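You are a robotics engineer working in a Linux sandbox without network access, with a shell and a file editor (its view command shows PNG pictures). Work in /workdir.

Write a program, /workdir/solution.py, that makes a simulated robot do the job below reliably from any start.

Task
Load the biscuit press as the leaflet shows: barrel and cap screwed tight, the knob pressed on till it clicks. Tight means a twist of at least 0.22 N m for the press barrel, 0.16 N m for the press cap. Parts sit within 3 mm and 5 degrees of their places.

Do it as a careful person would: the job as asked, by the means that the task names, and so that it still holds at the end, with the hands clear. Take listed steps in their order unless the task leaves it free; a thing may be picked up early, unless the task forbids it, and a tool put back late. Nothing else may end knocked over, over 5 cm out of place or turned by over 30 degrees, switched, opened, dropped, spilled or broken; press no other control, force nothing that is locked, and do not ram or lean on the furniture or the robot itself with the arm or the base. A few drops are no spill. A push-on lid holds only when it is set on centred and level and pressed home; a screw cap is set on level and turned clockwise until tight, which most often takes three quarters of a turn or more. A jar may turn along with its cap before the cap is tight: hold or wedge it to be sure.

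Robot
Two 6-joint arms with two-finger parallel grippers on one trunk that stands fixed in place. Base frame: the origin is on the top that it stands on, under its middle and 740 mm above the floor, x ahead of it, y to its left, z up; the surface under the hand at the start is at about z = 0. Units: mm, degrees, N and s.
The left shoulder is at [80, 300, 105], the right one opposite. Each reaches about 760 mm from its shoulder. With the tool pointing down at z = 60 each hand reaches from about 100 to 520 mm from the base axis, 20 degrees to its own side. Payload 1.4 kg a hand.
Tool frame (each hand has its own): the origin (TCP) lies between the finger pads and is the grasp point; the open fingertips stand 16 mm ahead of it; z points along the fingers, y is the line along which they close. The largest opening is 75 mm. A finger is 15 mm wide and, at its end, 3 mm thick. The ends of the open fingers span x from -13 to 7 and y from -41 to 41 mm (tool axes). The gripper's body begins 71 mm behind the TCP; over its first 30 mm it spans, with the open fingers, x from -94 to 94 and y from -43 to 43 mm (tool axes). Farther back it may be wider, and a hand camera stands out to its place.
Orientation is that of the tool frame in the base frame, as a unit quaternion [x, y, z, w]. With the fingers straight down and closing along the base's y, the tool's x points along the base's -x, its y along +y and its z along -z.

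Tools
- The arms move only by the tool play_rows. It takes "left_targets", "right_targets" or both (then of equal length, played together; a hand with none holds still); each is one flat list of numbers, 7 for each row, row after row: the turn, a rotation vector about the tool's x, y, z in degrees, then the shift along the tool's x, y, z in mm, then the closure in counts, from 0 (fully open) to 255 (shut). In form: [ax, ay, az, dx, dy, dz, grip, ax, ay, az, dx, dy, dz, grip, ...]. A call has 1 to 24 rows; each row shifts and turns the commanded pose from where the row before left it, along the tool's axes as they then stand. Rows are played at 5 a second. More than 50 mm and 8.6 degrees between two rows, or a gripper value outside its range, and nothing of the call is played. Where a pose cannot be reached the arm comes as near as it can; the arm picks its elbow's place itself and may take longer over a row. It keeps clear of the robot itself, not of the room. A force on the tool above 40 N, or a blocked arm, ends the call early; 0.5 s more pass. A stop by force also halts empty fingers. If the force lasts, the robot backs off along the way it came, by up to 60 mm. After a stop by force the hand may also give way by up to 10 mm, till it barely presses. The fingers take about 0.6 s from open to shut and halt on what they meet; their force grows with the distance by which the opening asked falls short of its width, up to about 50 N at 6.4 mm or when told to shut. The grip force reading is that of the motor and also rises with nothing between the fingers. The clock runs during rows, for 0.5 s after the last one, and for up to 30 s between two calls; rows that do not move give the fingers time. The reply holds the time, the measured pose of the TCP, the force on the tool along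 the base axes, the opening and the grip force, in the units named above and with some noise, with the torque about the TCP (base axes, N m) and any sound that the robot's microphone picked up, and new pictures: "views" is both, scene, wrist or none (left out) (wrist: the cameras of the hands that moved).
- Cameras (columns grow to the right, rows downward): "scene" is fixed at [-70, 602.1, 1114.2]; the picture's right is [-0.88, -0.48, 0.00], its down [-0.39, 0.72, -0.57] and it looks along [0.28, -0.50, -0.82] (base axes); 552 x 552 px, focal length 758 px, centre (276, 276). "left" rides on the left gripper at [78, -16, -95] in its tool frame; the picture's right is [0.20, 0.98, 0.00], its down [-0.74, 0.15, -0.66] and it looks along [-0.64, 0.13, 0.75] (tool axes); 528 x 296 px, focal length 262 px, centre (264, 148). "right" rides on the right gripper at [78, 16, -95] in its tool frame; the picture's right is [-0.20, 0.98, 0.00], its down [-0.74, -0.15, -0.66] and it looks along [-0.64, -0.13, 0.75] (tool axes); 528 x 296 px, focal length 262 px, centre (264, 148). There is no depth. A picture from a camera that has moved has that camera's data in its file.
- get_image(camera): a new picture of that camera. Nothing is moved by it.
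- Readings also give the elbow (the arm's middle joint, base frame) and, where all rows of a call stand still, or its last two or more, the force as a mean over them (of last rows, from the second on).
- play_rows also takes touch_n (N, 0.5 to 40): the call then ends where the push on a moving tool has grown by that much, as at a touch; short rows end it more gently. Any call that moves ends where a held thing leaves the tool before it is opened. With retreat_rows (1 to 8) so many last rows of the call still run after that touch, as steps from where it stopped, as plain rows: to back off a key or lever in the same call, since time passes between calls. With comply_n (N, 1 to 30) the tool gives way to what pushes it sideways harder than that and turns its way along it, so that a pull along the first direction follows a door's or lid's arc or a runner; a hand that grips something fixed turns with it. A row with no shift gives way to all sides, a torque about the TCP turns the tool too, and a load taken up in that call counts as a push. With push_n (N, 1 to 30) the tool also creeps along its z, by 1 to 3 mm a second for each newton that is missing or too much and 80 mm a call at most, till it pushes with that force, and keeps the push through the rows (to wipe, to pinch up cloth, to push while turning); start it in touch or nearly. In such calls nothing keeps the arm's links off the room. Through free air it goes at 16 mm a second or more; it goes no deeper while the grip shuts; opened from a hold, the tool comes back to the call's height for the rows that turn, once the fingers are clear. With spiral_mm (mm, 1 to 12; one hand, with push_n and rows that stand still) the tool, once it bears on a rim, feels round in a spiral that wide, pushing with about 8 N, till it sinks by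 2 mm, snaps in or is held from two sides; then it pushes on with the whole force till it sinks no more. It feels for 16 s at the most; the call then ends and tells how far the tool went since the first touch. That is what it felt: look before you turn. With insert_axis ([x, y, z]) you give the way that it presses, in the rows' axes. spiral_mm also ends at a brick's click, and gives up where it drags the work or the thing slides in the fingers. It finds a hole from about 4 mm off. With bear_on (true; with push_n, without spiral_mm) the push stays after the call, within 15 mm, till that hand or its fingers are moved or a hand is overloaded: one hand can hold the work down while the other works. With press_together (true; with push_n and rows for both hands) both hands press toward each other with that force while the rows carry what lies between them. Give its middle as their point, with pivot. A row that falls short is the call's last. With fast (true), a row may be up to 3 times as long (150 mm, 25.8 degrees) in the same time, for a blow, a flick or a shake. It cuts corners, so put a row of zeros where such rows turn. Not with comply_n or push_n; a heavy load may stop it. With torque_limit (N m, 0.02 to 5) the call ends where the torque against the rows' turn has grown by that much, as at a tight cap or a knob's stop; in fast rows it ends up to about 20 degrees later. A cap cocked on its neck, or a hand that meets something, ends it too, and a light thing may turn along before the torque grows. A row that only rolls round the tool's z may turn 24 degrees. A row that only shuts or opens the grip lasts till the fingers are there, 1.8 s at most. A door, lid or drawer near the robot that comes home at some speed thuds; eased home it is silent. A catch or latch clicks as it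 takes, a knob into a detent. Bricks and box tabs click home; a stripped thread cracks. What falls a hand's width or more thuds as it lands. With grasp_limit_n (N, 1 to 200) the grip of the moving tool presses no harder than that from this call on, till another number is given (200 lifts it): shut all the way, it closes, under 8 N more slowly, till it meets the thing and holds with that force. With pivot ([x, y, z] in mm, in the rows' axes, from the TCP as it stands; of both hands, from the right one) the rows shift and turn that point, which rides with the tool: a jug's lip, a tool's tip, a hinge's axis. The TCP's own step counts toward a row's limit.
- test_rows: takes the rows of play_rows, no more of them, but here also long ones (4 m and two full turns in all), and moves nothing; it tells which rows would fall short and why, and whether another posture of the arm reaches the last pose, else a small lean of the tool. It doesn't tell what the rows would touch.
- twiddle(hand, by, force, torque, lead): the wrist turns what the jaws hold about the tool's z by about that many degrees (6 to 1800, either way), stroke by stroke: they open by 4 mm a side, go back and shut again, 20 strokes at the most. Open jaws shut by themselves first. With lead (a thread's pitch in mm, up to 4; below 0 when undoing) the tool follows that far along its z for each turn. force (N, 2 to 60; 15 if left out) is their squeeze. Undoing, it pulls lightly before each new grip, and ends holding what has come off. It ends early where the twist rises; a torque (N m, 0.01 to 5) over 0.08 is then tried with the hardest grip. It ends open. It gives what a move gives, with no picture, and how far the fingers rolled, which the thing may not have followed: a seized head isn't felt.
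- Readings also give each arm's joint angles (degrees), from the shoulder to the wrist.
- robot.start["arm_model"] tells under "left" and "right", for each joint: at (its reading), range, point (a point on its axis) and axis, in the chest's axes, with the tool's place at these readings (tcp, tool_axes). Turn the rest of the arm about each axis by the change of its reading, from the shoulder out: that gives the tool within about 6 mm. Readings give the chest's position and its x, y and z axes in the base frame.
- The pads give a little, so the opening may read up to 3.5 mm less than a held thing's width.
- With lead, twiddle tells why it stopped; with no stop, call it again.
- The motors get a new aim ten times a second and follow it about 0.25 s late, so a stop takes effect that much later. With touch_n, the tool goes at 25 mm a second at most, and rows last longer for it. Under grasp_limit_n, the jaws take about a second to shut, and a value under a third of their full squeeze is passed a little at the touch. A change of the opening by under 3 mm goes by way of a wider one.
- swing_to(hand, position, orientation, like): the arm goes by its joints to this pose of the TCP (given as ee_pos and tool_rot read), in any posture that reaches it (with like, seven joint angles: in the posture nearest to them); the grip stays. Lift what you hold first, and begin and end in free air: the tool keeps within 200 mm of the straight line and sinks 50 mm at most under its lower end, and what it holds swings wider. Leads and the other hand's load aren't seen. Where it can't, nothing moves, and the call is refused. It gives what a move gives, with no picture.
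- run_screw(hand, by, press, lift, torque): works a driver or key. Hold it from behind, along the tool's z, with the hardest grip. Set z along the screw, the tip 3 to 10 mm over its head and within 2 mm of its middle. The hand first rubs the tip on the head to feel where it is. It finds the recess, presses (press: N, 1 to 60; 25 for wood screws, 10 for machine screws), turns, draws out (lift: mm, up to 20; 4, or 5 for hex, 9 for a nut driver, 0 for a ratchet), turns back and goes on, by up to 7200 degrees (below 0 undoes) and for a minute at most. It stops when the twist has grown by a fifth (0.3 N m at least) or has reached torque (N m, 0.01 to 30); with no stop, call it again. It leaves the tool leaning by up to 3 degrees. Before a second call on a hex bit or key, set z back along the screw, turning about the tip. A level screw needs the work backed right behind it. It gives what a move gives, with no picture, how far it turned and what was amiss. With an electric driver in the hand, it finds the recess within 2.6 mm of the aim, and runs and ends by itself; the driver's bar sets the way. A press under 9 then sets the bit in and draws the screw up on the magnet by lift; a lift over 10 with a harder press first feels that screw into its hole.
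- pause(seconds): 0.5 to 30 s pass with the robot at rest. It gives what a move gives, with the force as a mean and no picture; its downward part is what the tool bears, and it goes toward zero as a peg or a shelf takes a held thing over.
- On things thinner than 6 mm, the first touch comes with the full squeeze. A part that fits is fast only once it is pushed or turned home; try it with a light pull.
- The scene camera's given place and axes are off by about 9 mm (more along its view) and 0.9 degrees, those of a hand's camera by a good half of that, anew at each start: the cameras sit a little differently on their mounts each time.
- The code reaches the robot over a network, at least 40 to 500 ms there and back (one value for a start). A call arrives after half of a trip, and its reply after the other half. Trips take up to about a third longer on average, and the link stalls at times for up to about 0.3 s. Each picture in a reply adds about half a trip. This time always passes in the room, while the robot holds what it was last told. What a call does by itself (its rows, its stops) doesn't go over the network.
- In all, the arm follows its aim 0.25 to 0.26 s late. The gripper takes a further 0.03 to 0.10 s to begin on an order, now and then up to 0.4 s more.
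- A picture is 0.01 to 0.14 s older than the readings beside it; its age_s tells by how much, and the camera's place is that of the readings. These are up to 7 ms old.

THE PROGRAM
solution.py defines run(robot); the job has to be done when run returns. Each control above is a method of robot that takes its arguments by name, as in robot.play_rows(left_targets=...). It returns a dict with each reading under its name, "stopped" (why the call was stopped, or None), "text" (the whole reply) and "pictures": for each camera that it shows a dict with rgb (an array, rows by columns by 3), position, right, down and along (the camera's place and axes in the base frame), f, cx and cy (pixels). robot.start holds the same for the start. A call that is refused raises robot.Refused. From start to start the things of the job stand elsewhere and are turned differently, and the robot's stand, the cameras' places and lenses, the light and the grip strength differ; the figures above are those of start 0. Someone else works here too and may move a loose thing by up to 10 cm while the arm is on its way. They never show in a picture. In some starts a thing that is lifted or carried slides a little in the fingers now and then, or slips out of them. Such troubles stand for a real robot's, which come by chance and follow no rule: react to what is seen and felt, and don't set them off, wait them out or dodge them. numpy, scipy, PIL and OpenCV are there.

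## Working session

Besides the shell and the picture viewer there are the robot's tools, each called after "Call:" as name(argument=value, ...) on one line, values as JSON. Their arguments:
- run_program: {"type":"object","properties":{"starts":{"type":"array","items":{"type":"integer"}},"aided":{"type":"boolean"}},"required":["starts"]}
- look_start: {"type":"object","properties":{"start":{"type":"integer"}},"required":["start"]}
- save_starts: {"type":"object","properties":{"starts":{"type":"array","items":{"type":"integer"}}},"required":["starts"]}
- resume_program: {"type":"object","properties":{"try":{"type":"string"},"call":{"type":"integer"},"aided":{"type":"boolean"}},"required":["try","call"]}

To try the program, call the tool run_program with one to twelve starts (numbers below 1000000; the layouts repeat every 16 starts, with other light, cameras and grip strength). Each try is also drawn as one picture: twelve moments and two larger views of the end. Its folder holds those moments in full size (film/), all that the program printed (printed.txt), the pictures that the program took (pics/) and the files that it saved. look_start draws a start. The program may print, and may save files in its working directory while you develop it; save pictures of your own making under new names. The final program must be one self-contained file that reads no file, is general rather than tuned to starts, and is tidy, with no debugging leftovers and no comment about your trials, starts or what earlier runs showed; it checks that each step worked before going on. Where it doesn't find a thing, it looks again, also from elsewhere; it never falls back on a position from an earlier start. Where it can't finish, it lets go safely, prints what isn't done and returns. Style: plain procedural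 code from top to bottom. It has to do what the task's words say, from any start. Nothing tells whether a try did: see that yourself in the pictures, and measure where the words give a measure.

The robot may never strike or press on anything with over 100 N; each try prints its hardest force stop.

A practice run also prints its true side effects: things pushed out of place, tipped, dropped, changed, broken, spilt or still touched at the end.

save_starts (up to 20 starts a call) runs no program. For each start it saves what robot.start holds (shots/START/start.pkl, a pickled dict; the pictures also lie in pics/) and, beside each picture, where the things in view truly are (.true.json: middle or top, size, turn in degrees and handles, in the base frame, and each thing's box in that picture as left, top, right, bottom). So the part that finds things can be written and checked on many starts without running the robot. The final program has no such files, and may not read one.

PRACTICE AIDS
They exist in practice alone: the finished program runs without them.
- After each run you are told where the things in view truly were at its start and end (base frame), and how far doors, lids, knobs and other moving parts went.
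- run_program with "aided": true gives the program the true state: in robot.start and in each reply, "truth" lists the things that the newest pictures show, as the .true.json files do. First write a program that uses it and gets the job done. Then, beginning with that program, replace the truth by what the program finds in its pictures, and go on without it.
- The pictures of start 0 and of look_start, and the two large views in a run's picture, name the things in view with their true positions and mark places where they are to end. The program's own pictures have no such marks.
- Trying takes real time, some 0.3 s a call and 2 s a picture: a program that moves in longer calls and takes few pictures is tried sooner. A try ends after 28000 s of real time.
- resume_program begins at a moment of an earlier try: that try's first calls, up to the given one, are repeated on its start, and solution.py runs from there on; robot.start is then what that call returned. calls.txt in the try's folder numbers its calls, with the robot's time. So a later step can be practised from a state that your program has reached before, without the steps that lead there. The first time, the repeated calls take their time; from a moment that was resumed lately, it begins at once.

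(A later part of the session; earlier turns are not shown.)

View /tmp/a.png

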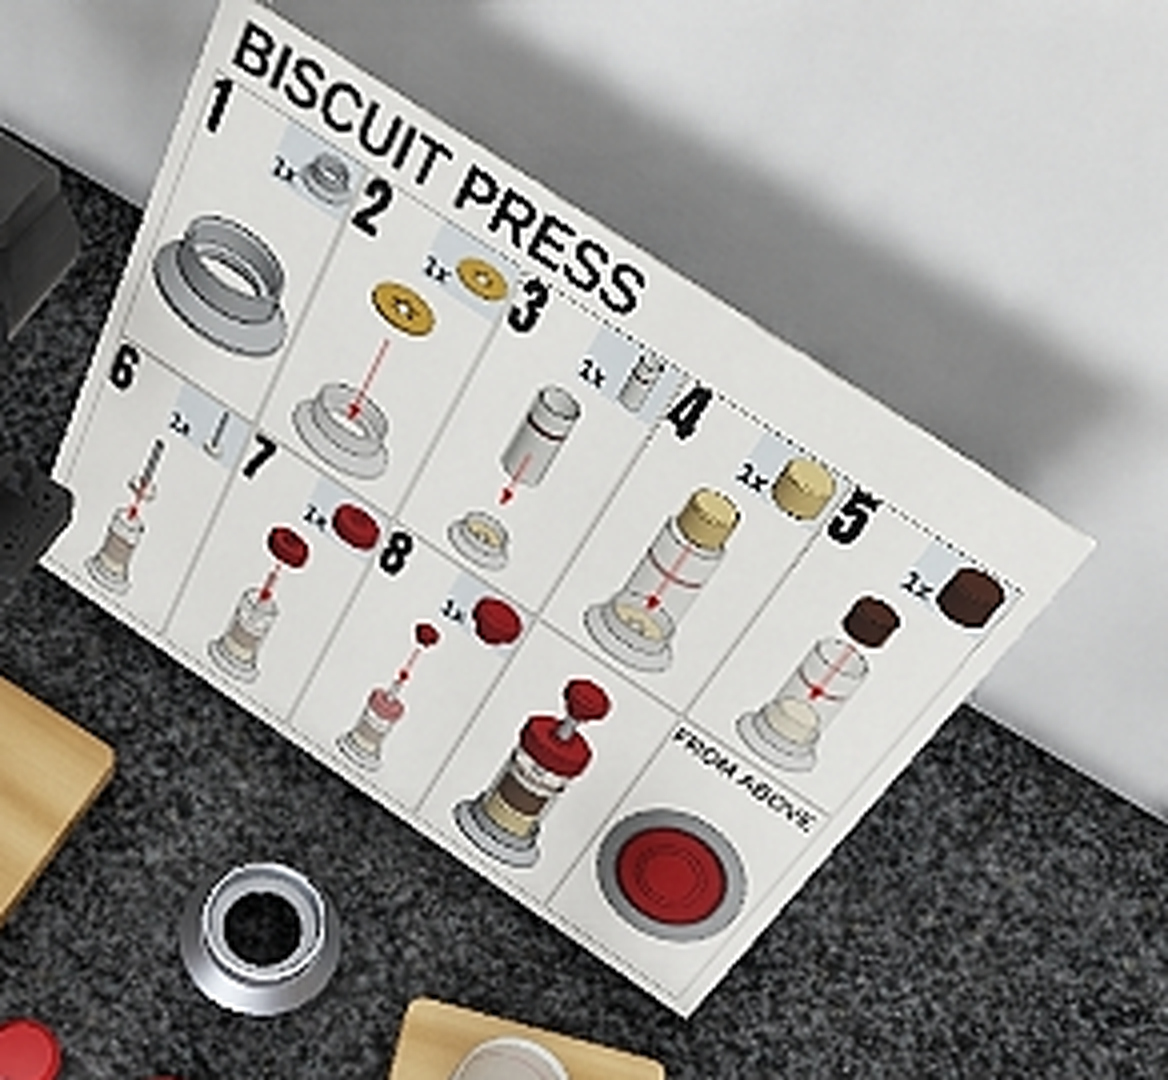

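View /tmp/b.png

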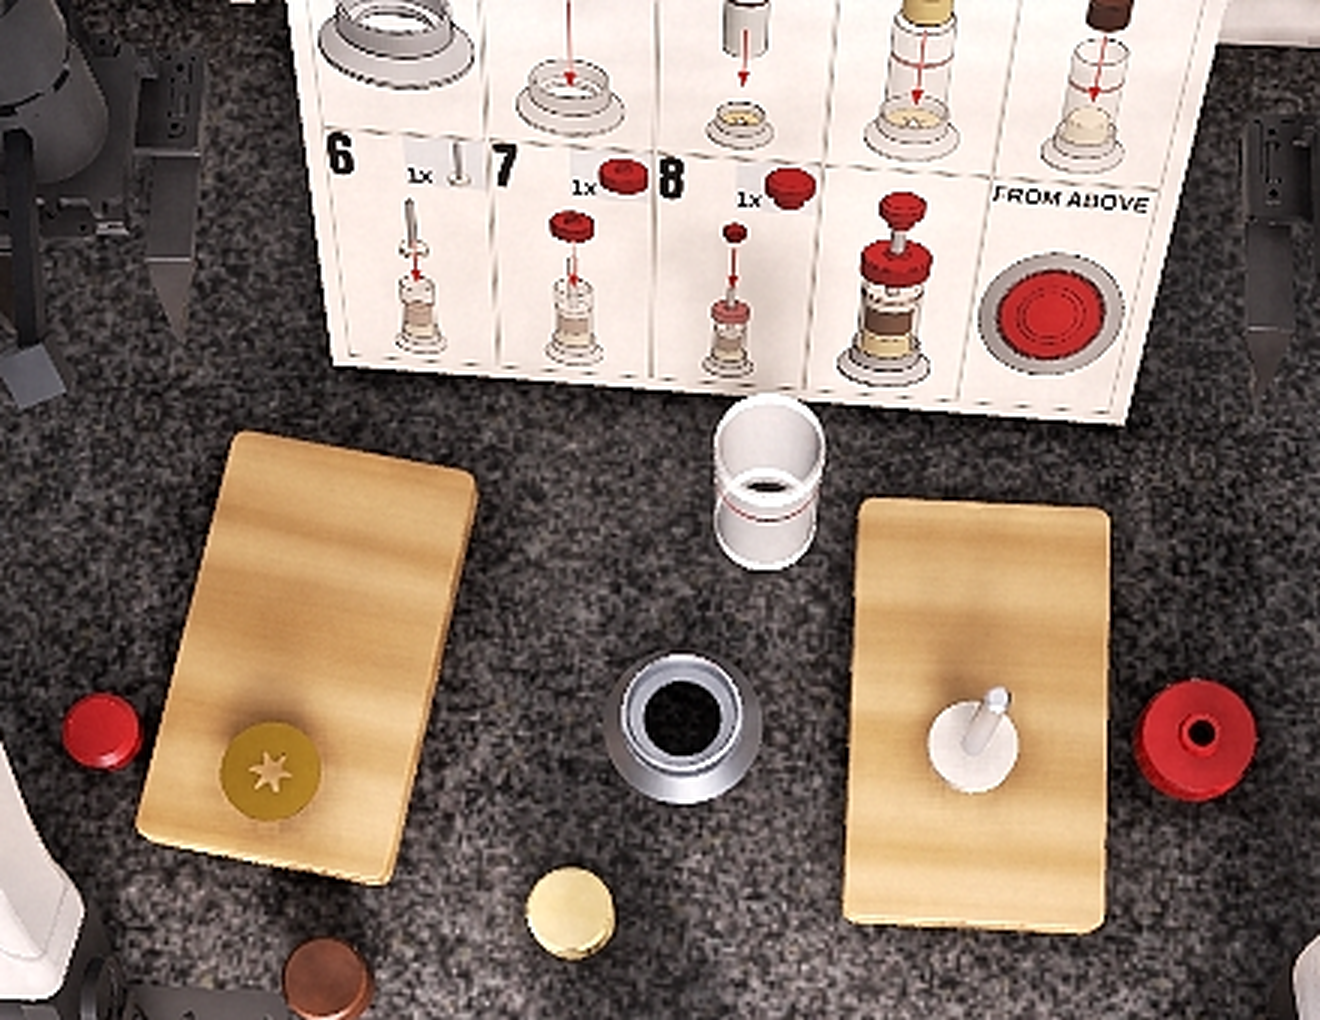

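Call:
look_start(start=11)

```text
time_s: 0.0
left_ee_pos: [398.3, 297.1, 115.0]
left_tool_rot: [0.0, 1.0, -0.002, -0.01]
left_wrist_force: [0.2, 0.1, -0.1]
left_ft_torque: [0.01, -0.03, -0.03]
left_width: 74.9
left_gripper_force: 0.0
left_joint angles: [0.4, 25.8, 0.0, 75.2, 80.0, 89.8, 0.4]
left_elbow: [194.8, 298.8, 343.0]
right_ee_pos: [395.6, -295.3, 123.4]
right_tool_rot: [-0.001, 1.0, 0.006, -0.02]
right_wrist_force: [-0.3, -0.2, 0.4]
right_ft_torque: [0.02, -0.03, 0.0]
right_width: 74.9
right_gripper_force: 0.1
right_joint angles: [0.4, 26.5, 0.0, 72.6, 83.2, 89.3, 0.3]
right_elbow: [198.0, -298.9, 341.0]
chest position: [0.0, -0.1, 104.9]
chest axes: [[1.0, 0.0, 0.0], [0.0, 1.0, 0.0], [0.0, 0.0, 1.0]]
pictures: runs/002_start11/pics/000_scene.png, runs/002_start11/pics/000_right.png, runs/002_start11/pics/000_left.png
```

View /workdir/runs/002_start11/pics/000_scene.png

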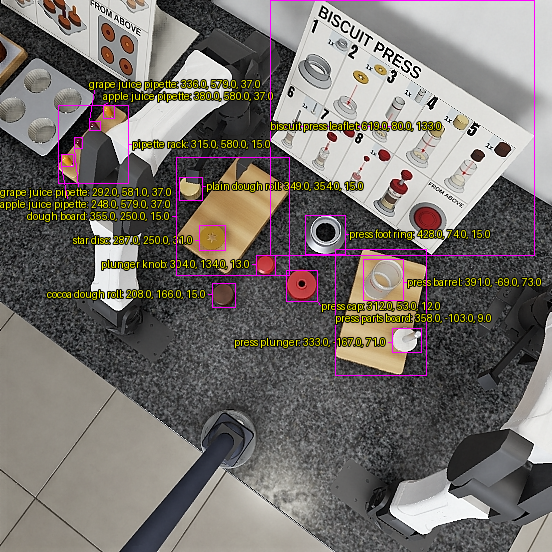

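```bash
mkdir -p /workdir/dev && cd /workdir/dev && cat > kin0.py <<'EOF'
import numpy as np, pickle
from scipy.spatial.transform import Rotation as Rot
np.set_printoptions(precision=2,suppress=True,linewidth=160)
for s in (0,5,9):
  d=pickle.load(open(f'../shots/{s}/start.pkl','rb'))
  for h in ('left','right'):
    m=d['arm_model'][h]
    # zero configuration
    P=np.array(m['point']);A=np.array(m['axis']);at=np.array(m['at'])
    ref=np.array([0,0,0,90,90,90,0.])
    T=np.eye(4);out=[]
    for i in range(7):
        if i==2: continue
        a=A[i]/np.linalg.norm(A[i])
        out.append((T[:3,:3]@P[i]+T[:3,3],T[:3,:3]@a))
        R=Rot.from_rotvec(a*np.radians(ref[i]-at[i])).as_matrix()
        E=np.eye(4);E[:3,:3]=R;E[:3,3]=P[i]-R@P[i];T=T@E
    print(s,h)
    if s==0:
        for p,a in out: print('  ',p,a)
    print('  tcp',T[:3,:3]@m['tcp']+T[:3,3],(T[:3,:3]@np.array(m['tool_axes']).T).ravel())
EOF
python3 kin0.py
```

```text
0 left
   [ 60.  300.  -40.9] [ 0.  0. -1.]
   [ 80.   299.94   0.  ] [0. 1. 0.]
   [ 79.98 299.95 264.05] [0. 1. 0.]
   [324.99 299.91 324.06] [ 0.  1. -0.]
   [364.42 299.97 250.11] [ 1. -0.  0.]
   [324.97 300.02 214.72] [-0.  0.  1.]
  tcp [281.02 299.96  83.77] [-1. -0.  0. -0.  1. -0. -0. -0. -1.]
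0 right
   [  60.  -300.   -40.9] [0. 0. 1.]
   [  80.   -299.95    0.  ] [-0.  1.  0.]
   [  79.98 -300.02  263.99] [-0.  1.  0.]
   [ 325.05 -299.96  324.  ] [-0.  1.  0.]
   [ 364.55 -300.03  250.03] [-1. -0.  0.]
   [ 325.03 -299.99  214.71] [-0. -0. -1.]
  tcp [ 280.96 -299.96   83.73] [-1. -0. -0.  0.  1. -0.  0. -0. -1.]
5 left
  tcp [281.01 299.96  83.69] [-1. -0.  0. -0.  1. -0. -0. -0. -1.]
5 right
  tcp [ 281.02 -300.05   83.73] [-1. -0. -0.  0.  1. -0.  0. -0. -1.]
9 left
  tcp [280.93 300.02  83.72] [-1. -0. -0. -0.  1.  0.  0.  0. -1.]
9 right
  tcp [ 280.97 -300.04   83.7 ] [-1. -0. -0. -0.  1.  0.  0.  0. -1.]
```

```bash
cd /workdir/dev && cat > kin.py <<'EOF'
import numpy as np
from scipy.spatial.transform import Rotation as Rot
def rot(v): return Rot.from_rotvec(np.radians(v)).as_matrix()
LO=np.array([-148,-88,2,-88,2,-118.]);HI=np.array([173,118,175,88,178,118.])
SG={'left':-1,'right':1}
def ik(h,p,R):
    s=SG[h]
    W=p+R@np.array([-44,0,-166.3])-np.array([60,-300*s,105])
    yaw=np.arctan2(W[1],W[0]); Rz=rot([0,0,np.degrees(yaw)])
    Rl=Rz.T@R; z=Rl[:,2]
    pitch=np.arctan2(-z[0],-z[2])  # rotation about +y from straight down
    side=np.arcsin(np.clip(z[1],-1,1))
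    R5=rot([0,np.degrees(pitch),0])@rot([np.degrees(side),0,0])
    E=R5.T@Rl@np.diag([-1,1,-1.])
    roll=np.arctan2(E[1,0],E[0,0])
    r=np.hypot(W[0],W[1])-20+74*np.sin(pitch); zz=W[2]+74*np.cos(pitch)
    L1,L2=264,np.hypot(245,60)
    c=(r*r+zz*zz-L1*L1-L2*L2)/(2*L1*L2)
    if abs(c)>1: return None
    e=np.arccos(c); q2=np.arctan2(r,zz)-np.arctan2(L2*np.sin(e),L1+L2*np.cos(e))
    q3=np.degrees(e)-np.degrees(np.arctan2(245,60))+90
    q2=np.degrees(q2)
    q4=np.degrees(pitch)-q2-(q3-90)+90
    return np.array([s*np.degrees(yaw),q2,q3,q4,90-s*np.degrees(side),-s*np.degrees(roll)])
def margin(h,p,R):
    q=ik(h,p,R)
    return -99 if q is None else min((q-LO).min(),(HI-q).min())
DOWN=np.diag([-1,1,-1.])
if __name__=='__main__':
    import pickle
    np.set_printoptions(precision=2,suppress=True,linewidth=160)
    d=pickle.load(open(f'../shots/11/start.pkl','rb'))
    for h in SG:
        print(ik(h,np.array(d[h+'_ee_pos']),Rot.from_quat(d[h+'_tool_rot']).as_matrix()),d[h+'_joint angles'])
    for pitch in (-45,-30,-15,0,10,20,30,45,60,90):
        print('pitch outward',pitch)
        print('     ',' '.join(f'{r:4d}' for r in range(100,651,50)))
        for z in (20,80,120,150,180,210,250,300):
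            print(f'{z:4d} ',' '.join(f"{margin('left',np.array([60+r,300,z]),rot([0,-pitch,0])@DOWN):4.0f}" for r in range(100,651,50)))
EOF
python3 kin.py
```

```text
[ 0.33 25.86 75.22 80.07 89.76  0.33] [0.4, 25.8, 0.0, 75.2, 80.0, 89.8, 0.4]
[ 0.42 26.49 72.61 83.18 89.3   0.29] [0.4, 26.5, 0.0, 72.6, 83.2, 89.3, 0.3]
pitch outward -45
       100  150  200  250  300  350  400  450  500  550  600  650
  20    14    9    2   -7  -19  -99  -99  -99  -99  -99  -99  -99
  80     1   -3   -9  -17  -29  -99  -99  -99  -99  -99  -99  -99
 120    -9  -12  -17  -25  -39  -99  -99  -99  -99  -99  -99  -99
 150   -15  -18  -23  -31  -50  -99  -99  -99  -99  -99  -99  -99
 180   -22  -25  -30  -38  -99  -99  -99  -99  -99  -99  -99  -99
 210   -29  -31  -36  -46  -99  -99  -99  -99  -99  -99  -99  -99
 250   -38  -41  -46  -65  -99  -99  -99  -99  -99  -99  -99  -99
 300   -50  -53  -63  -99  -99  -99  -99  -99  -99  -99  -99  -99
pitch outward -30
       100  150  200  250  300  350  400  450  500  550  600  650
  20    21   18   13    7   -1  -15  -99  -99  -99  -99  -99  -99
  80     6    4    1   -4  -13  -31  -99  -99  -99  -99  -99  -99
 120    -4   -5   -8  -13  -21  -99  -99  -99  -99  -99  -99  -99
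 150   -11  -11  -14  -19  -29  -99  -99  -99  -99  -99  -99  -99
 180   -18  -18  -21  -27  -40  -99  -99  -99  -99  -99  -99  -99
 210   -24  -25  -28  -35  -99  -99  -99  -99  -99  -99  -99  -99
 250   -34  -35  -39  -50  -99  -99  -99  -99  -99  -99  -99  -99
 300   -46  -48  -57  -99  -99  -99  -99  -99  -99  -99  -99  -99
pitch outward -15
       100  150  200  250  300  350  400  450  500  550  600  650
  20    27   27   25   22   16    8   -6  -99  -99  -99  -99  -99
  80    11   12   12    9    4   -4  -99  -99  -99  -99  -99  -99
 120     1    3    3    0   -5  -15  -99  -99  -99  -99  -99  -99
 150    -6   -4   -4   -7  -12  -25  -99  -99  -99  -99  -99  -99
 180   -12  -11  -11  -14  -20  -99  -99  -99  -99  -99  -99  -99
 210   -19  -17  -18  -22  -31  -99  -99  -99  -99  -99  -99  -99
 250   -28  -27  -29  -34  -99  -99  -99  -99  -99  -99  -99  -99
 300   -40  -41  -46  -99  -99  -99  -99  -99  -99  -99  -99  -99
pitch outward 0
       100  150  200  250  300  350  400  450  500  550  600  650
  20    26   35   37   36   33   29   21    9  -99  -99  -99  -99
  80    15   20   23   23   20   16    8  -99  -99  -99  -99  -99
 120     6   11   13   14   11    7   -2  -99  -99  -99  -99  -99
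 150    -0    4    7    7    5   -1  -14  -99  -99  -99  -99  -99
 180    -6   -2   -0   -0   -3   -9  -99  -99  -99  -99  -99  -99
 210   -12   -9   -7   -8  -11  -21  -99  -99  -99  -99  -99  -99
 250   -21  -18  -17  -19  -25  -99  -99  -99  -99  -99  -99  -99
 300   -33  -31  -32  -41  -99  -99  -99  -99  -99  -99  -99  -99
pitch outward 10
       100  150  200  250  300  350  400  450  500  550  600  650
  20    22   28   37   46   45   42   37   29   14  -99  -99  -99
  80    18   25   30   32   31   29   24   16  -99  -99  -99  -99
 120    10   16   21   23   22   20   15    4  -99  -99  -99  -99
 150     4   10   14   16   16   13    7  -99  -99  -99  -99  -99
 180    -2    4    7    9    9    5   -2  -99  -99  -99  -99  -99
 210    -8   -3    1    2    1   -3  -99  -99  -99  -99  -99  -99
 250   -16  -11   -9   -8  -10  -20  -99  -99  -99  -99  -99  -99
 300   -27  -24  -22  -24  -99  -99  -99  -99  -99  -99  -99  -99
pitch outward 20
       100  150  200  250  300  350  400  450  500  550  600  650
  20    17   22   29   38   48   56   52   47   38   20  -99  -99
  80    20   30   37   41   43   42   39   34   25  -99  -99  -99
 120    13   21   28   32   34   33   30   25   12  -99  -99  -99
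 150     8   15   21   25   27   26   23   17  -99  -99  -99  -99
 180     2   10   15   18   20   19   16    7  -99  -99  -99  -99
 210    -3    4    9   12   13   12    7  -99  -99  -99  -99  -99
 250   -10   -4   -0    2    3    0  -11  -99  -99  -99  -99  -99
 300   -20  -15  -12  -11  -13  -99  -99  -99  -99  -99  -99  -99
pitch outward 30
       100  150  200  250  300  350  400  450  500  550  600  650
  20    14   16   21   29   38   49   61   63   58   49  -99  -99
  80    21   29   33   40   48   55   54   51   45   35  -99  -99
 120    15   26   35   41   45   46   45   42   36   22  -99  -99
 150    11   21   29   35   38   39   38   35   28  -99  -99  -99
 180     7   16   23   28   31   32   31   27   18  -99  -99  -99
 210     2   10   17   22   25   25   24   19  -99  -99  -99  -99
 250    -4    3    9   13   15   15   13    2  -99  -99  -99  -99
 300   -13   -7   -2    1    2    0  -99  -99  -99  -99  -99  -99
pitch outward 45
       100  150  200  250  300  350  400  450  500  550  600  650
  20    -9    7    9   14   23   33   44   56   70   79   68   36
  80     4   19   22   26   33   42   52   64   73   67   58  -99
 120    11   23   32   35   41   49   59   67   64   59   48  -99
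 150    16   27   39   42   48   55   61   60   57   52   36  -99
 180    14   25   35   43   49   52   54   53   50   44  -99  -99
 210    10   21   29   37   42   46   47   46   43   35  -99  -99
 250     6   15   23   29   34   37   38   36   32  -99  -99  -99
 300    -1    6   13   19   23   25   25   21  -99  -99  -99  -99
pitch outward 60
       100  150  200  250  300  350  400  450  500  550  600  650
  20   -62  -22   -3    0    8   18   29   40   53   67   75   66
  80   -62   -4   11   13   18   26   35   46   59   72   82   64
 120   -62    4   19   22   26   33   42   52   64   78   79   57
 150   -62   10   22   29   33   39   47   57   69   82   73   50
 180   -62   15   26   36   39   45   53   63   74   75   67   39
 210   -64   20   30   41   47   52   60   69   71   68   59   15
 250   -71   26   35   44   53   58   62   63   62   58   43  -99
 300   -80   20   29   37   43   47   50   51   49   44  -99  -99
pitch outward 90
       100  150  200  250  300  350  400  450  500  550  600  650
  20   -62  -62 -109 -147  -67  -36  -20   -9    0    9   17   26
  80   -62  -62  -57  -15   -9   -1    3    8   14   20   27   35
 120   -62  -62  -30   -6   -3    5   15   21   24   29   35   42
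 150   -62  -62  -18    1    3    9   19   29   32   35   40   47
 180   -62  -62   -9    8    9   15   23   33   40   42   46   52
 210   -62  -68   -2   15   16   21   28   37   47   49   53   58
 250   -69  -78    6   20   25   29   35   44   54   58   61   66
 300   -81  -88   15   26   37   40   46   54   63   69   72   67
```

```bash
cd /workdir && cat > solution.py <<'EOF'
import numpy as np, os, sys, time
def run(robot):
    print(os.getcwd(), os.path.exists('/workdir/dev/kin.py'), sys.version, os.cpu_count())
    print([a for a in dir(robot) if not a.startswith('_')])
    def show(tag,r):
        print('---',tag, [k for k in r.keys()] if tag=='a' else ''); print(r['text'])
    show('t',robot.test_rows(left_targets=[0,0,0,0,0,-200,0]))
    show('a',robot.play_rows(left_targets=[0,0,0,0,0,0,0]))
    def b(tag,r): print(tag,r['time_s'],r['left_ee_pos'],r['left_tool_rot'],r['left_wrist_force'],r['left_ft_torque'],r['left_joint angles'],r['stopped'])
    b('zero',robot.play_rows(left_targets=[0,0,0,0,0,0,0]*3))
    b('up20',robot.play_rows(left_targets=[0,0,0,0,0,-20,0]))
    b('zero',robot.play_rows(left_targets=[0,0,0,0,0,0,0]*3))
    b('dn20',robot.play_rows(left_targets=[0,0,0,0,0,20,0]))
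    for i in range(6): b('up2',robot.play_rows(left_targets=[0,0,0,0,0,-2,0]))
    for i in range(6): b('x2',robot.play_rows(left_targets=[0,0,0,2,0,0,0]))
    for i in range(6): b('-x2',robot.play_rows(left_targets=[0,0,0,-2,0,0,0]))
    for i in range(6): b('y2',robot.play_rows(left_targets=[0,0,0,0,2,0,0]))
    for i in range(6): b('-y2',robot.play_rows(left_targets=[0,0,0,0,-2,0,0]))
    r=robot.swing_to(hand='left',position=[330,250,150],orientation=[0,1,0,0]); show('swing',r)
    b('zero',robot.play_rows(left_targets=[0,0,0,0,0,0,0]*3))
    b('turn+shift',robot.play_rows(left_targets=[0,0,8,40,0,0,0]*3))
    show('t',robot.test_rows(left_targets=[0,0,0,0,0,-200,0]))
    r=robot.get_image(camera='left'); show('img',r); print(r.keys())
    show('pause',robot.pause(seconds=0.5))
    t=time.time(); A=np.random.rand(1000,1000); A@A; print(time.time()-t)
EOF
```

```text
(no output)
```

Call:
run_program(starts=[3], aided=true)

```text
start 3: the program ran to its end; ended at 34 s after 42 calls; force stops 0; side effects: none; picture: runs/003_start3/film.png
truly, at the start (base frame, mm): press foot ring middle [243.0, 10.0, 15.0], turned 44.0 degrees; star disc middle [201.0, 213.0, 31.0], turned -98.0 degrees; plain dough roll middle [140.0, 60.0, 15.0], turned -176.0 degrees; cocoa dough roll middle [100.0, 178.0, 15.0], turned -32.0 degrees; press plunger middle [233.0, -136.0, 71.0], turned 47.0 degrees; press barrel middle [354.0, -27.0, 55.0], turned -19.0 degrees; press cap middle [246.0, -251.0, 12.0], turned -43.0 degrees; plunger knob middle [220.0, 303.0, 13.0], turned 15.0 degrees; dough board middle [269.0, 203.0, 15.0], turned -98.0 degrees; press parts board middle [255.0, -140.0, 9.0], turned -90.0 degrees; biscuit press leaflet middle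 [519.0, -7.0, 133.0], turned -92.0 degrees; cake feeding leaflet middle [464.0, 725.0, 133.0], turned -90.0 degrees
truly, at the end (base frame, mm): press foot ring middle [243.0, 10.0, 15.0], turned 44.0 degrees; star disc middle [201.0, 213.0, 31.0], turned -98.0 degrees; plain dough roll middle [140.0, 60.0, 15.0], turned -176.0 degrees; cocoa dough roll middle [100.0, 178.0, 15.0], turned -32.0 degrees; press plunger middle [233.0, -136.0, 71.0], turned 47.0 degrees; press barrel middle [354.0, -27.0, 55.0], turned -19.0 degrees; press cap middle [246.0, -251.0, 12.0], turned -43.0 degrees; plunger knob middle [220.0, 303.0, 13.0], turned 15.0 degrees; dough board middle [269.0, 203.0, 15.0], turned -98.0 degrees; press parts board middle [255.0, -140.0, 9.0], turned -90.0 degrees; pipette rack middle [215.0, 530.0, 15.0], turned -90.0 degrees; biscuit press leaflet middle [519.0, -7.0, 133.0], turned -92.0 degrees
7, -0.7] None
-y2 27.8 [398.5, 301.4, 134.9] [0.001, 1.0, -0.003, -0.008] [-0.1, 0.4, 0.2] [0.04, -0.04, -0.04] [-0.4, 26.2, 0.0, 70.3, 84.5, 89.7, -0.4] None
-y2 28.6 [398.7, 299.6, 134.7] [0.001, 1.0, -0.003, -0.008] [-0.8, -0.1, 0.7] [-0.01, -0.02, -0.01] [-0.1, 26.2, 0.0, 70.3, 84.5, 89.7, -0.2] None
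-y2 29.4 [398.7, 297.3, 134.8] [0.001, 1.0, -0.003, -0.008] [-0.9, -0.3, 0.6] [-0.01, 0.0, -0.01] [0.2, 26.2, 0.0, 70.2, 84.5, 89.7, 0.2] None
--- swing 
time_s: 30.4
left_ee_pos: [329.3, 249.4, 150.9]
left_tool_rot: [0.002, 1.0, -0.002, -0.005]
left_wrist_force: [3.3, 0.5, 1.3]
left_ft_torque: [-0.01, 0.05, -0.04]
left_width: 75.0
left_gripper_force: 0.0
left_joint angles: [9.1, 10.7, 0.0, 87.0, 82.8, 89.7, 8.9]
left_elbow: [128.0, 289.0, 364.0]
right_ee_pos: [397.1, -296.3, 114.5]
right_tool_rot: [-0.001, 1.0, 0.002, -0.012]
right_wrist_force: [0.7, 0.7, 0.7]
right_ft_torque: [0.0, 0.04, 0.03]
right_width: 75.0
right_gripper_force: 0.0
right_joint angles: [0.4, 25.8, 0.0, 75.4, 80.1, 89.8, 0.4]
right_elbow: [195.1, -298.9, 343.0]
chest position: [0.1, 0.1, 104.9]
chest axes: [[1.0, 0.0, 0.0], [0.0, 1.0, 0.0], [0.0, 0.0, 1.0]]
zero 31.6 [329.9, 249.9, 148.9] [0.001, 1.0, -0.002, -0.004] [1.1, -0.3, 0.2] [-0.03, -0.01, 0.01] [8.9, 10.6, 0.0, 87.6, 82.3, 89.7, 8.8] None
turn+shift 32.8 [213.7, 267.9, 149.8] [0.207, 0.978, -0.001, -0.003] [1.1, -0.2, 0.9] [0.03, -0.02, 0.02] [14.3, -15.2, 0.0, 112.1, 83.3, 89.8, -9.6] None
--- t 
left hand would fall short: row 1 (row 1: joint 4 at its end (1 is at the shoulder); short by 180.0 mm and 0.0 degrees; no clear posture reaches the last pose from here)
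--- img 
taken
dict_keys(['stopped', 'text', 'taken', 'truth', 'pictures'])
--- pause 
time_s: 34.2
left_ee_pos: [212.6, 267.9, 149.5]
left_tool_rot: [0.206, 0.978, -0.001, -0.003]
left_wrist_force: [-0.4, -0.7, 1.0]
left_mean force: [0.61, -0.21, 0.37]
left_ft_torque: [-0.01, -0.04, -0.01]
left_width: 75.0
left_gripper_force: 0.1
left_joint angles: [14.3, -15.4, 0.0, 112.3, 83.4, 89.9, -9.5]
left_elbow: [12.0, 311.9, 359.9]
right_ee_pos: [397.1, -296.0, 114.4]
right_tool_rot: [-0.001, 1.0, 0.002, -0.012]
right_wrist_force: [-0.5, 0.6, -0.2]
right_mean force: [0.1, 0.06, -0.03]
right_ft_torque: [-0.02, 0.0, 0.04]
right_width: 75.0
right_gripper_force: 0.0
right_joint angles: [0.5, 25.8, 0.0, 75.4, 80.2, 89.8, 0.4]
right_elbow: [195.1, -298.9, 343.0]
chest position: [0.1, 0.1, 104.9]
chest axes: [[1.0, 0.0, 0.0], [0.0, 1.0, 0.0], [0.0, 0.0, 1.0]]
0.11477088928222656
```

```bash
cd /workdir; ls runs/003_start3; head -c 6000 runs/003_start3/printed.txt | cut -c1-200; head -5 runs/003_start3/calls.txt
```

```text
calls.txt
film
film.png
pics
printed.txt
solution.py
/workdir/runs/003_start3 True 3.13.15 (main, Aug  5 2026, 12:25:43) [GCC 15.3.0] 2
['Refused', 'start']
--- t 
left hand would fall short: row 1 (row 1: joint 4 at its end (1 is at the shoulder); short by 175.0 mm and 0.0 degrees; no clear posture reaches the last pose from here)
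--- a ['stopped', 'text', 'time_s', 'left_ee_pos', 'left_tool_rot', 'left_wrist_force', 'left_mean force', 'left_ft_torque', 'left_width', 'left_gripper_force', 'left_joint angles', 'left_elbow', 'rig
time_s: 0.9
left_ee_pos: [398.7, 296.2, 122.0]
left_tool_rot: [0.0, 1.0, -0.002, -0.01]
left_wrist_force: [0.0, 0.2, -0.3]
left_mean force: [-0.15, 0.22, -0.21]
left_ft_torque: [0.0, 0.0, 0.02]
left_width: 75.0
left_gripper_force: 0.0
left_joint angles: [0.4, 26.0, 0.0, 73.4, 81.7, 89.7, 0.4]
left_elbow: [196.1, 298.8, 341.9]
right_ee_pos: [397.1, -296.0, 114.4]
right_tool_rot: [-0.001, 1.0, 0.002, -0.012]
right_wrist_force: [0.3, -0.3, 0.6]
right_mean force: [0.12, 0.15, 0.1]
right_ft_torque: [0.02, -0.02, -0.03]
right_width: 75.0
right_gripper_force: 0.0
right_joint angles: [0.5, 25.8, 0.0, 75.4, 80.2, 89.8, 0.4]
right_elbow: [195.1, -298.9, 343.0]
left joints allow a turn about the tool's z of: [120.0, -120.0]
chest position: [0.1, 0.1, 104.9]
chest axes: [[1.0, 0.0, 0.0], [0.0, 1.0, 0.0], [0.0, 0.0, 1.0]]
zero 2.1 [398.7, 296.2, 122.0] [0.0, 1.0, -0.002, -0.01] [1.0, 0.3, 0.3] [-0.04, -0.01, 0.01] [0.4, 26.0, 0.0, 73.4, 81.7, 89.7, 0.4] None
up20 2.9 [398.3, 296.6, 143.5] [0.0, 1.0, -0.003, -0.007] [-2.1, -0.2, -0.7] [0.01, -0.01, 0.01] [0.4, 26.3, 0.0, 68.1, 86.5, 89.7, 0.4] None
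zero 4.1 [398.5, 296.3, 143.5] [0.0, 1.0, -0.003, -0.006] [-0.2, -0.7, -0.2] [-0.03, -0.04, 0.03] [0.4, 26.2, 0.0, 68.1, 86.4, 89.7, 0.4] None
dn20 5.0 [397.8, 296.5, 121.0] [0.0, 1.0, -0.003, -0.013] [1.7, -0.1, 0.5] [0.02, -0.02, -0.02] [0.4, 26.2, 0.0, 73.4, 81.9, 89.7, 0.4] None
up2 5.8 [397.4, 296.4, 121.4] [0.0, 1.0, -0.003, -0.014] [0.0, 0.2, -0.9] [-0.02, -0.06, 0.03] [0.4, 26.2, 0.0, 73.3, 82.1, 89.7, 0.4] None
up2 6.6 [398.1, 296.7, 124.4] [0.0, 1.0, -0.002, -0.012] [-0.7, -0.2, 0.1] [-0.01, 0.0, 0.01] [0.4, 26.3, 0.0, 72.6, 82.5, 89.7, 0.4] None
up2 7.4 [398.2, 296.1, 126.6] [0.0, 1.0, -0.002, -0.011] [0.0, -0.7, -0.5] [-0.02, -0.03, 0.0] [0.4, 26.3, 0.0, 72.1, 83.0, 89.7, 0.4] None
up2 8.2 [398.2, 296.2, 128.9] [0.0, 1.0, -0.002, -0.011] [-1.5, 0.1, -1.3] [-0.02, 0.0, -0.03] [0.4, 26.3, 0.0, 71.5, 83.5, 89.7, 0.4] None
up2 9.0 [398.5, 296.1, 131.0] [0.001, 1.0, -0.003, -0.01] [-0.5, -0.5, -0.2] [-0.01, -0.02, 0.01] [0.5, 26.3, 0.0, 71.1, 83.9, 89.7, 0.4] None
up2 9.8 [397.9, 296.2, 133.2] [0.0, 1.0, -0.003, -0.01] [0.0, -0.4, -0.8] [0.0, -0.01, -0.02] [0.4, 26.2, 0.0, 70.5, 84.4, 89.7, 0.4] None
x2 10.6 [397.6, 297.0, 133.0] [0.0, 1.0, -0.003, -0.01] [3.2, 0.3, 0.7] [0.0, 0.0, 0.0] [0.3, 26.1, 0.0, 70.7, 84.3, 89.7, 0.3] None
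x2 11.4 [394.6, 296.4, 132.5] [0.0, 1.0, -0.003, -0.013] [1.5, 0.2, -0.5] [0.01, 0.0, 0.02] [0.4, 25.7, 0.0, 71.5, 84.3, 89.7, 0.4] None
x2 12.2 [392.7, 296.0, 133.5] [0.001, 1.0, -0.003, -0.013] [1.6, 0.5, 0.1] [-0.01, 0.04, 0.0] [0.4, 25.2, 0.0, 72.0, 84.2, 89.7, 0.4] None
x2 13.0 [390.8, 295.8, 133.2] [0.001, 1.0, -0.003, -0.014] [1.4, 1.3, 0.3] [-0.04, -0.01, 0.01] [0.5, 24.7, 0.0, 72.8, 84.0, 89.7, 0.4] None
x2 13.8 [388.7, 296.7, 133.1] [0.0, 1.0, -0.003, -0.014] [2.1, 0.1, 0.5] [-0.02, 0.03, 0.01] [0.4, 24.2, 0.0, 73.6, 83.8, 89.7, 0.4] None
x2 14.7 [386.7, 296.3, 133.1] [0.0, 1.0, -0.002, -0.013] [1.5, 0.5, 0.2] [-0.01, -0.02, -0.03] [0.4, 23.7, 0.0, 74.2, 83.6, 89.7, 0.4] None
-x2 15.5 [386.8, 296.4, 133.3] [0.0, 1.0, -0.003, -0.014] [-1.8, 0.2, -1.5] [-0.01, 0.02, 0.0] [0.4, 23.8, 0.0, 74.1, 83.7, 89.7, 0.4] None
-x2 16.3 [390.9, 295.9, 134.9] [0.001, 1.0, -0.003, -0.008] [-0.9, -0.8, -1.3] [0.01, 0.02, 0.01] [0.5, 24.2, 0.0, 73.0, 83.7, 89.7, 0.4] None
-x2 17.1 [393.0, 296.1, 134.3] [0.001, 1.0, -0.003, -0.008] [-0.6, 0.0, 0.0] [-0.01, 0.01, 0.02] [0.4, 24.7, 0.0, 72.5, 83.8, 89.7, 0.4] None
-x2 17.9 [394.7, 296.1, 134.8] [0.001, 1.0, -0.003, -0.008] [-1.3, 0.1, -0.3] [-0.01, 0.0, 0.01] [0.4, 25.1, 0.0, 71.7, 84.0, 89.7, 0.4] None
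-x2 18.7 [397.0, 296.2, 134.8] [0.0, 1.0, -0.003, -0.008] [-2.9, 0.9, -0.5] [0.0, -0.04, 0.0] [0.4, 25.7, 0.0, 71.0, 84.3, 89.7, 0.4] None
-x2 19.5 [398.7, 295.9, 134.3] [0.001, 1.0, -0.003, -0.008] [-1.0, 1.2, 0.1] [0.02, -0.02, 0.03] [0.4, 26.1, 0.0, 70.4, 84.4, 89.7, 0.4] None
y2 20.3 [398.7, 297.1, 134.8] [0.0, 1.0, -0.003, -0.008] [0.2, -0.8, -1.1] [0.0, 0.0, 0.01] [0.3, 26.1, 0.0, 70.3, 84.5, 89.7, 0.3] None
y2 21.1 [398.4, 299.2, 134.8] [-0.001, 1.0, -0.003, -0.009] [-2.7, -0.4, -0.1] [-0.03, -0.01, 0.06] [0.0, 26.2, 0.0, 70.3, 84.5, 89.7, 0.0] None
y2 21.9 [398.4, 301.6, 134.7] [-0.001, 1.0, -0.003, -0.009] [-2.6, -0.8, -0.5] [0.01, 0.01, 0.04] [-0.4, 26.2, 0.0, 70.3, 84.5, 89.7, -0.3] None
y2 22.7 [398.5, 303.4, 134.9] [-0.001, 1.0, -0.003, -0.008] [-1.2, -0.2, -0.3] [0.01, 0.02, -0.01] [-0.7, 26.1, 0.0, 70.3, 84.5, 89.7, -0.6] None
y2 23.7 [398.6, 305.5, 134.9] [0.0, 1.0, -0.003, -0.008] [0.1, -0.4, 0.1] [-0.03, 0.02, -0.02] [-1.0, 26.1, 0.0, 70.3, 84.5, 89.7, -0.9] None
y2 24.5 [398.5, 307.5, 134.8] [-0.001, 1.0, -0.003, -0.008] [0.6, 0.0, -0.4] [0.0, 0.01, 0.01] [-1.3, 26.1, 0.0, 70.3, 84.5, 89.7, -1.2] None
-y2 25.3 [398.8, 306.3, 134.6] [0.0, 1.0, -0.003, -0.008] [-0.3, 0.0, 0.3] [0.0, 0.06, -0.04] [-1.1, 26.1, 0.0, 70.3, 84.5, 89.7, -1.1] None
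-y2 26.1 [398.9, 305.2, 134.7] [0.0, 1.0, -0.003, -0.008] [-0.6, -0.3, -1.0] [0.03, 0.01, 0.0] [-0.9, 26.1, 0.0, 70.3, 84.5, 89.7, -0.9] None
-y2 26.9 [398.8, 303.2, 134.7] [0.001, 1.0, -0.003, -0.008] [-0.1, 0.0, 0.3] [-0.02, 0.0, 0.01] [-0.6, 26.1, 0.0, 70.3, 84.5, 89.7, -0.7] None
-y2 27.8 [398.5, 301.4, 134.9] [0.001, 1.0, -0.003, -0.008] [-0.1
1 0.1 s test_rows
2 0.9 s play_rows
3 2.1 s play_rows
4 2.9 s play_rows
5 4.1 s play_rows
```

```bash
cd /workdir/dev && cat > rec.py <<'EOF'
import pickle, atexit
class Rec:
    """Robot proxy that records every call and reply."""
    def __init__(s, robot):
        s.r=robot; s.start=robot.start; s.Refused=robot.Refused; s.f=open('log.pkl','wb')
        pickle.dump(('start',{},robot.start),s.f); s.n=0
    def __getattr__(s,name):
        fn=getattr(s.r,name)
        def call(**k):
            try: r=fn(**k)
            except s.Refused as e:
                pickle.dump((name,k,{'refused':str(e)}),s.f); s.f.flush(); raise
            s.n+=1
            pickle.dump((name,k,r),s.f); s.f.flush(); return r
        return call
def load(path):
    out=[]
    with open(path,'rb') as f:
        while True:
            try: out.append(pickle.load(f))
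            except EOFError: return out
EOF
cat > ../solution.py <<'EOF'
import sys; sys.path.insert(0,'/workdir/dev')
import numpy as np
from scipy.spatial.transform import Rotation as Rot
from kin import *
from rec import Rec
def run(robot):
    robot=Rec(robot)
    last=dict(robot.start)
    def pose(h): return np.array(last[h+'_ee_pos']),Rot.from_quat(last[h+'_tool_rot']).as_matrix()
    def go(h,p,R,grip=0):
        p0,R0=pose(h)
        rv=Rot.from_matrix(R0.T@R).as_rotvec(degrees=True)
        n=int(max(1,np.ceil(np.linalg.norm(rv)/8),np.ceil(np.linalg.norm(p-p0)/40)))
        rows=[];Rk=R0
        for i in range(n):
            rows+=[*(rv/n),*(Rk.T@(p-p0)/n),grip];Rk=Rk@rot(rv/n)
        rows+=[0,0,0,0,0,0,grip]*2
        r=robot.play_rows(**{h+'_targets':[float(x) for x in rows]},views='wrist'); last.update(r)
        print(h,p.round(),r[h+'_ee_pos'],r[h+'_joint angles'],r['stopped'])
    for h,s in (('left',1),('right',-1)):
        def tg(x,y,z,pitch,roll=0,side=0):
            p=np.array([x,s*y,z]);az=np.degrees(np.arctan2(p[1]-s*300,x-60))
            return p,rot([0,0,az])@rot([0,-pitch,0])@rot([s*side,0,0])@DOWN@rot([0,0,s*roll])
        for a in [(380,300,160,10),(330,300,200,15),(270,300,230,20),(200,280,200,15),(200,220,200,15),(270,200,230,20),(270,200,170,5),(270,200,170,5,30),(270,200,170,5,60),(270,200,170,5,90),(270,200,170,5,0),(270,200,170,5,-40),(270,200,170,5,-80),(270,200,170,5,0),
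                  (300,150,250,30),(300,150,200,30),(300,150,200,30,0,20),(300,150,200,30,0,-20),(300,100,200,45),(300,60,200,60),(250,60,220,30),(250,60,170,10),(180,100,170,10),(140,120,170,10),(180,200,170,10),(270,200,170,5),(380,300,160,10)]:
            p,R=tg(*a)
            print(a,round(margin(h,p,R)))
            go(h,p,R)
EOF
```

```text
(no output)
```

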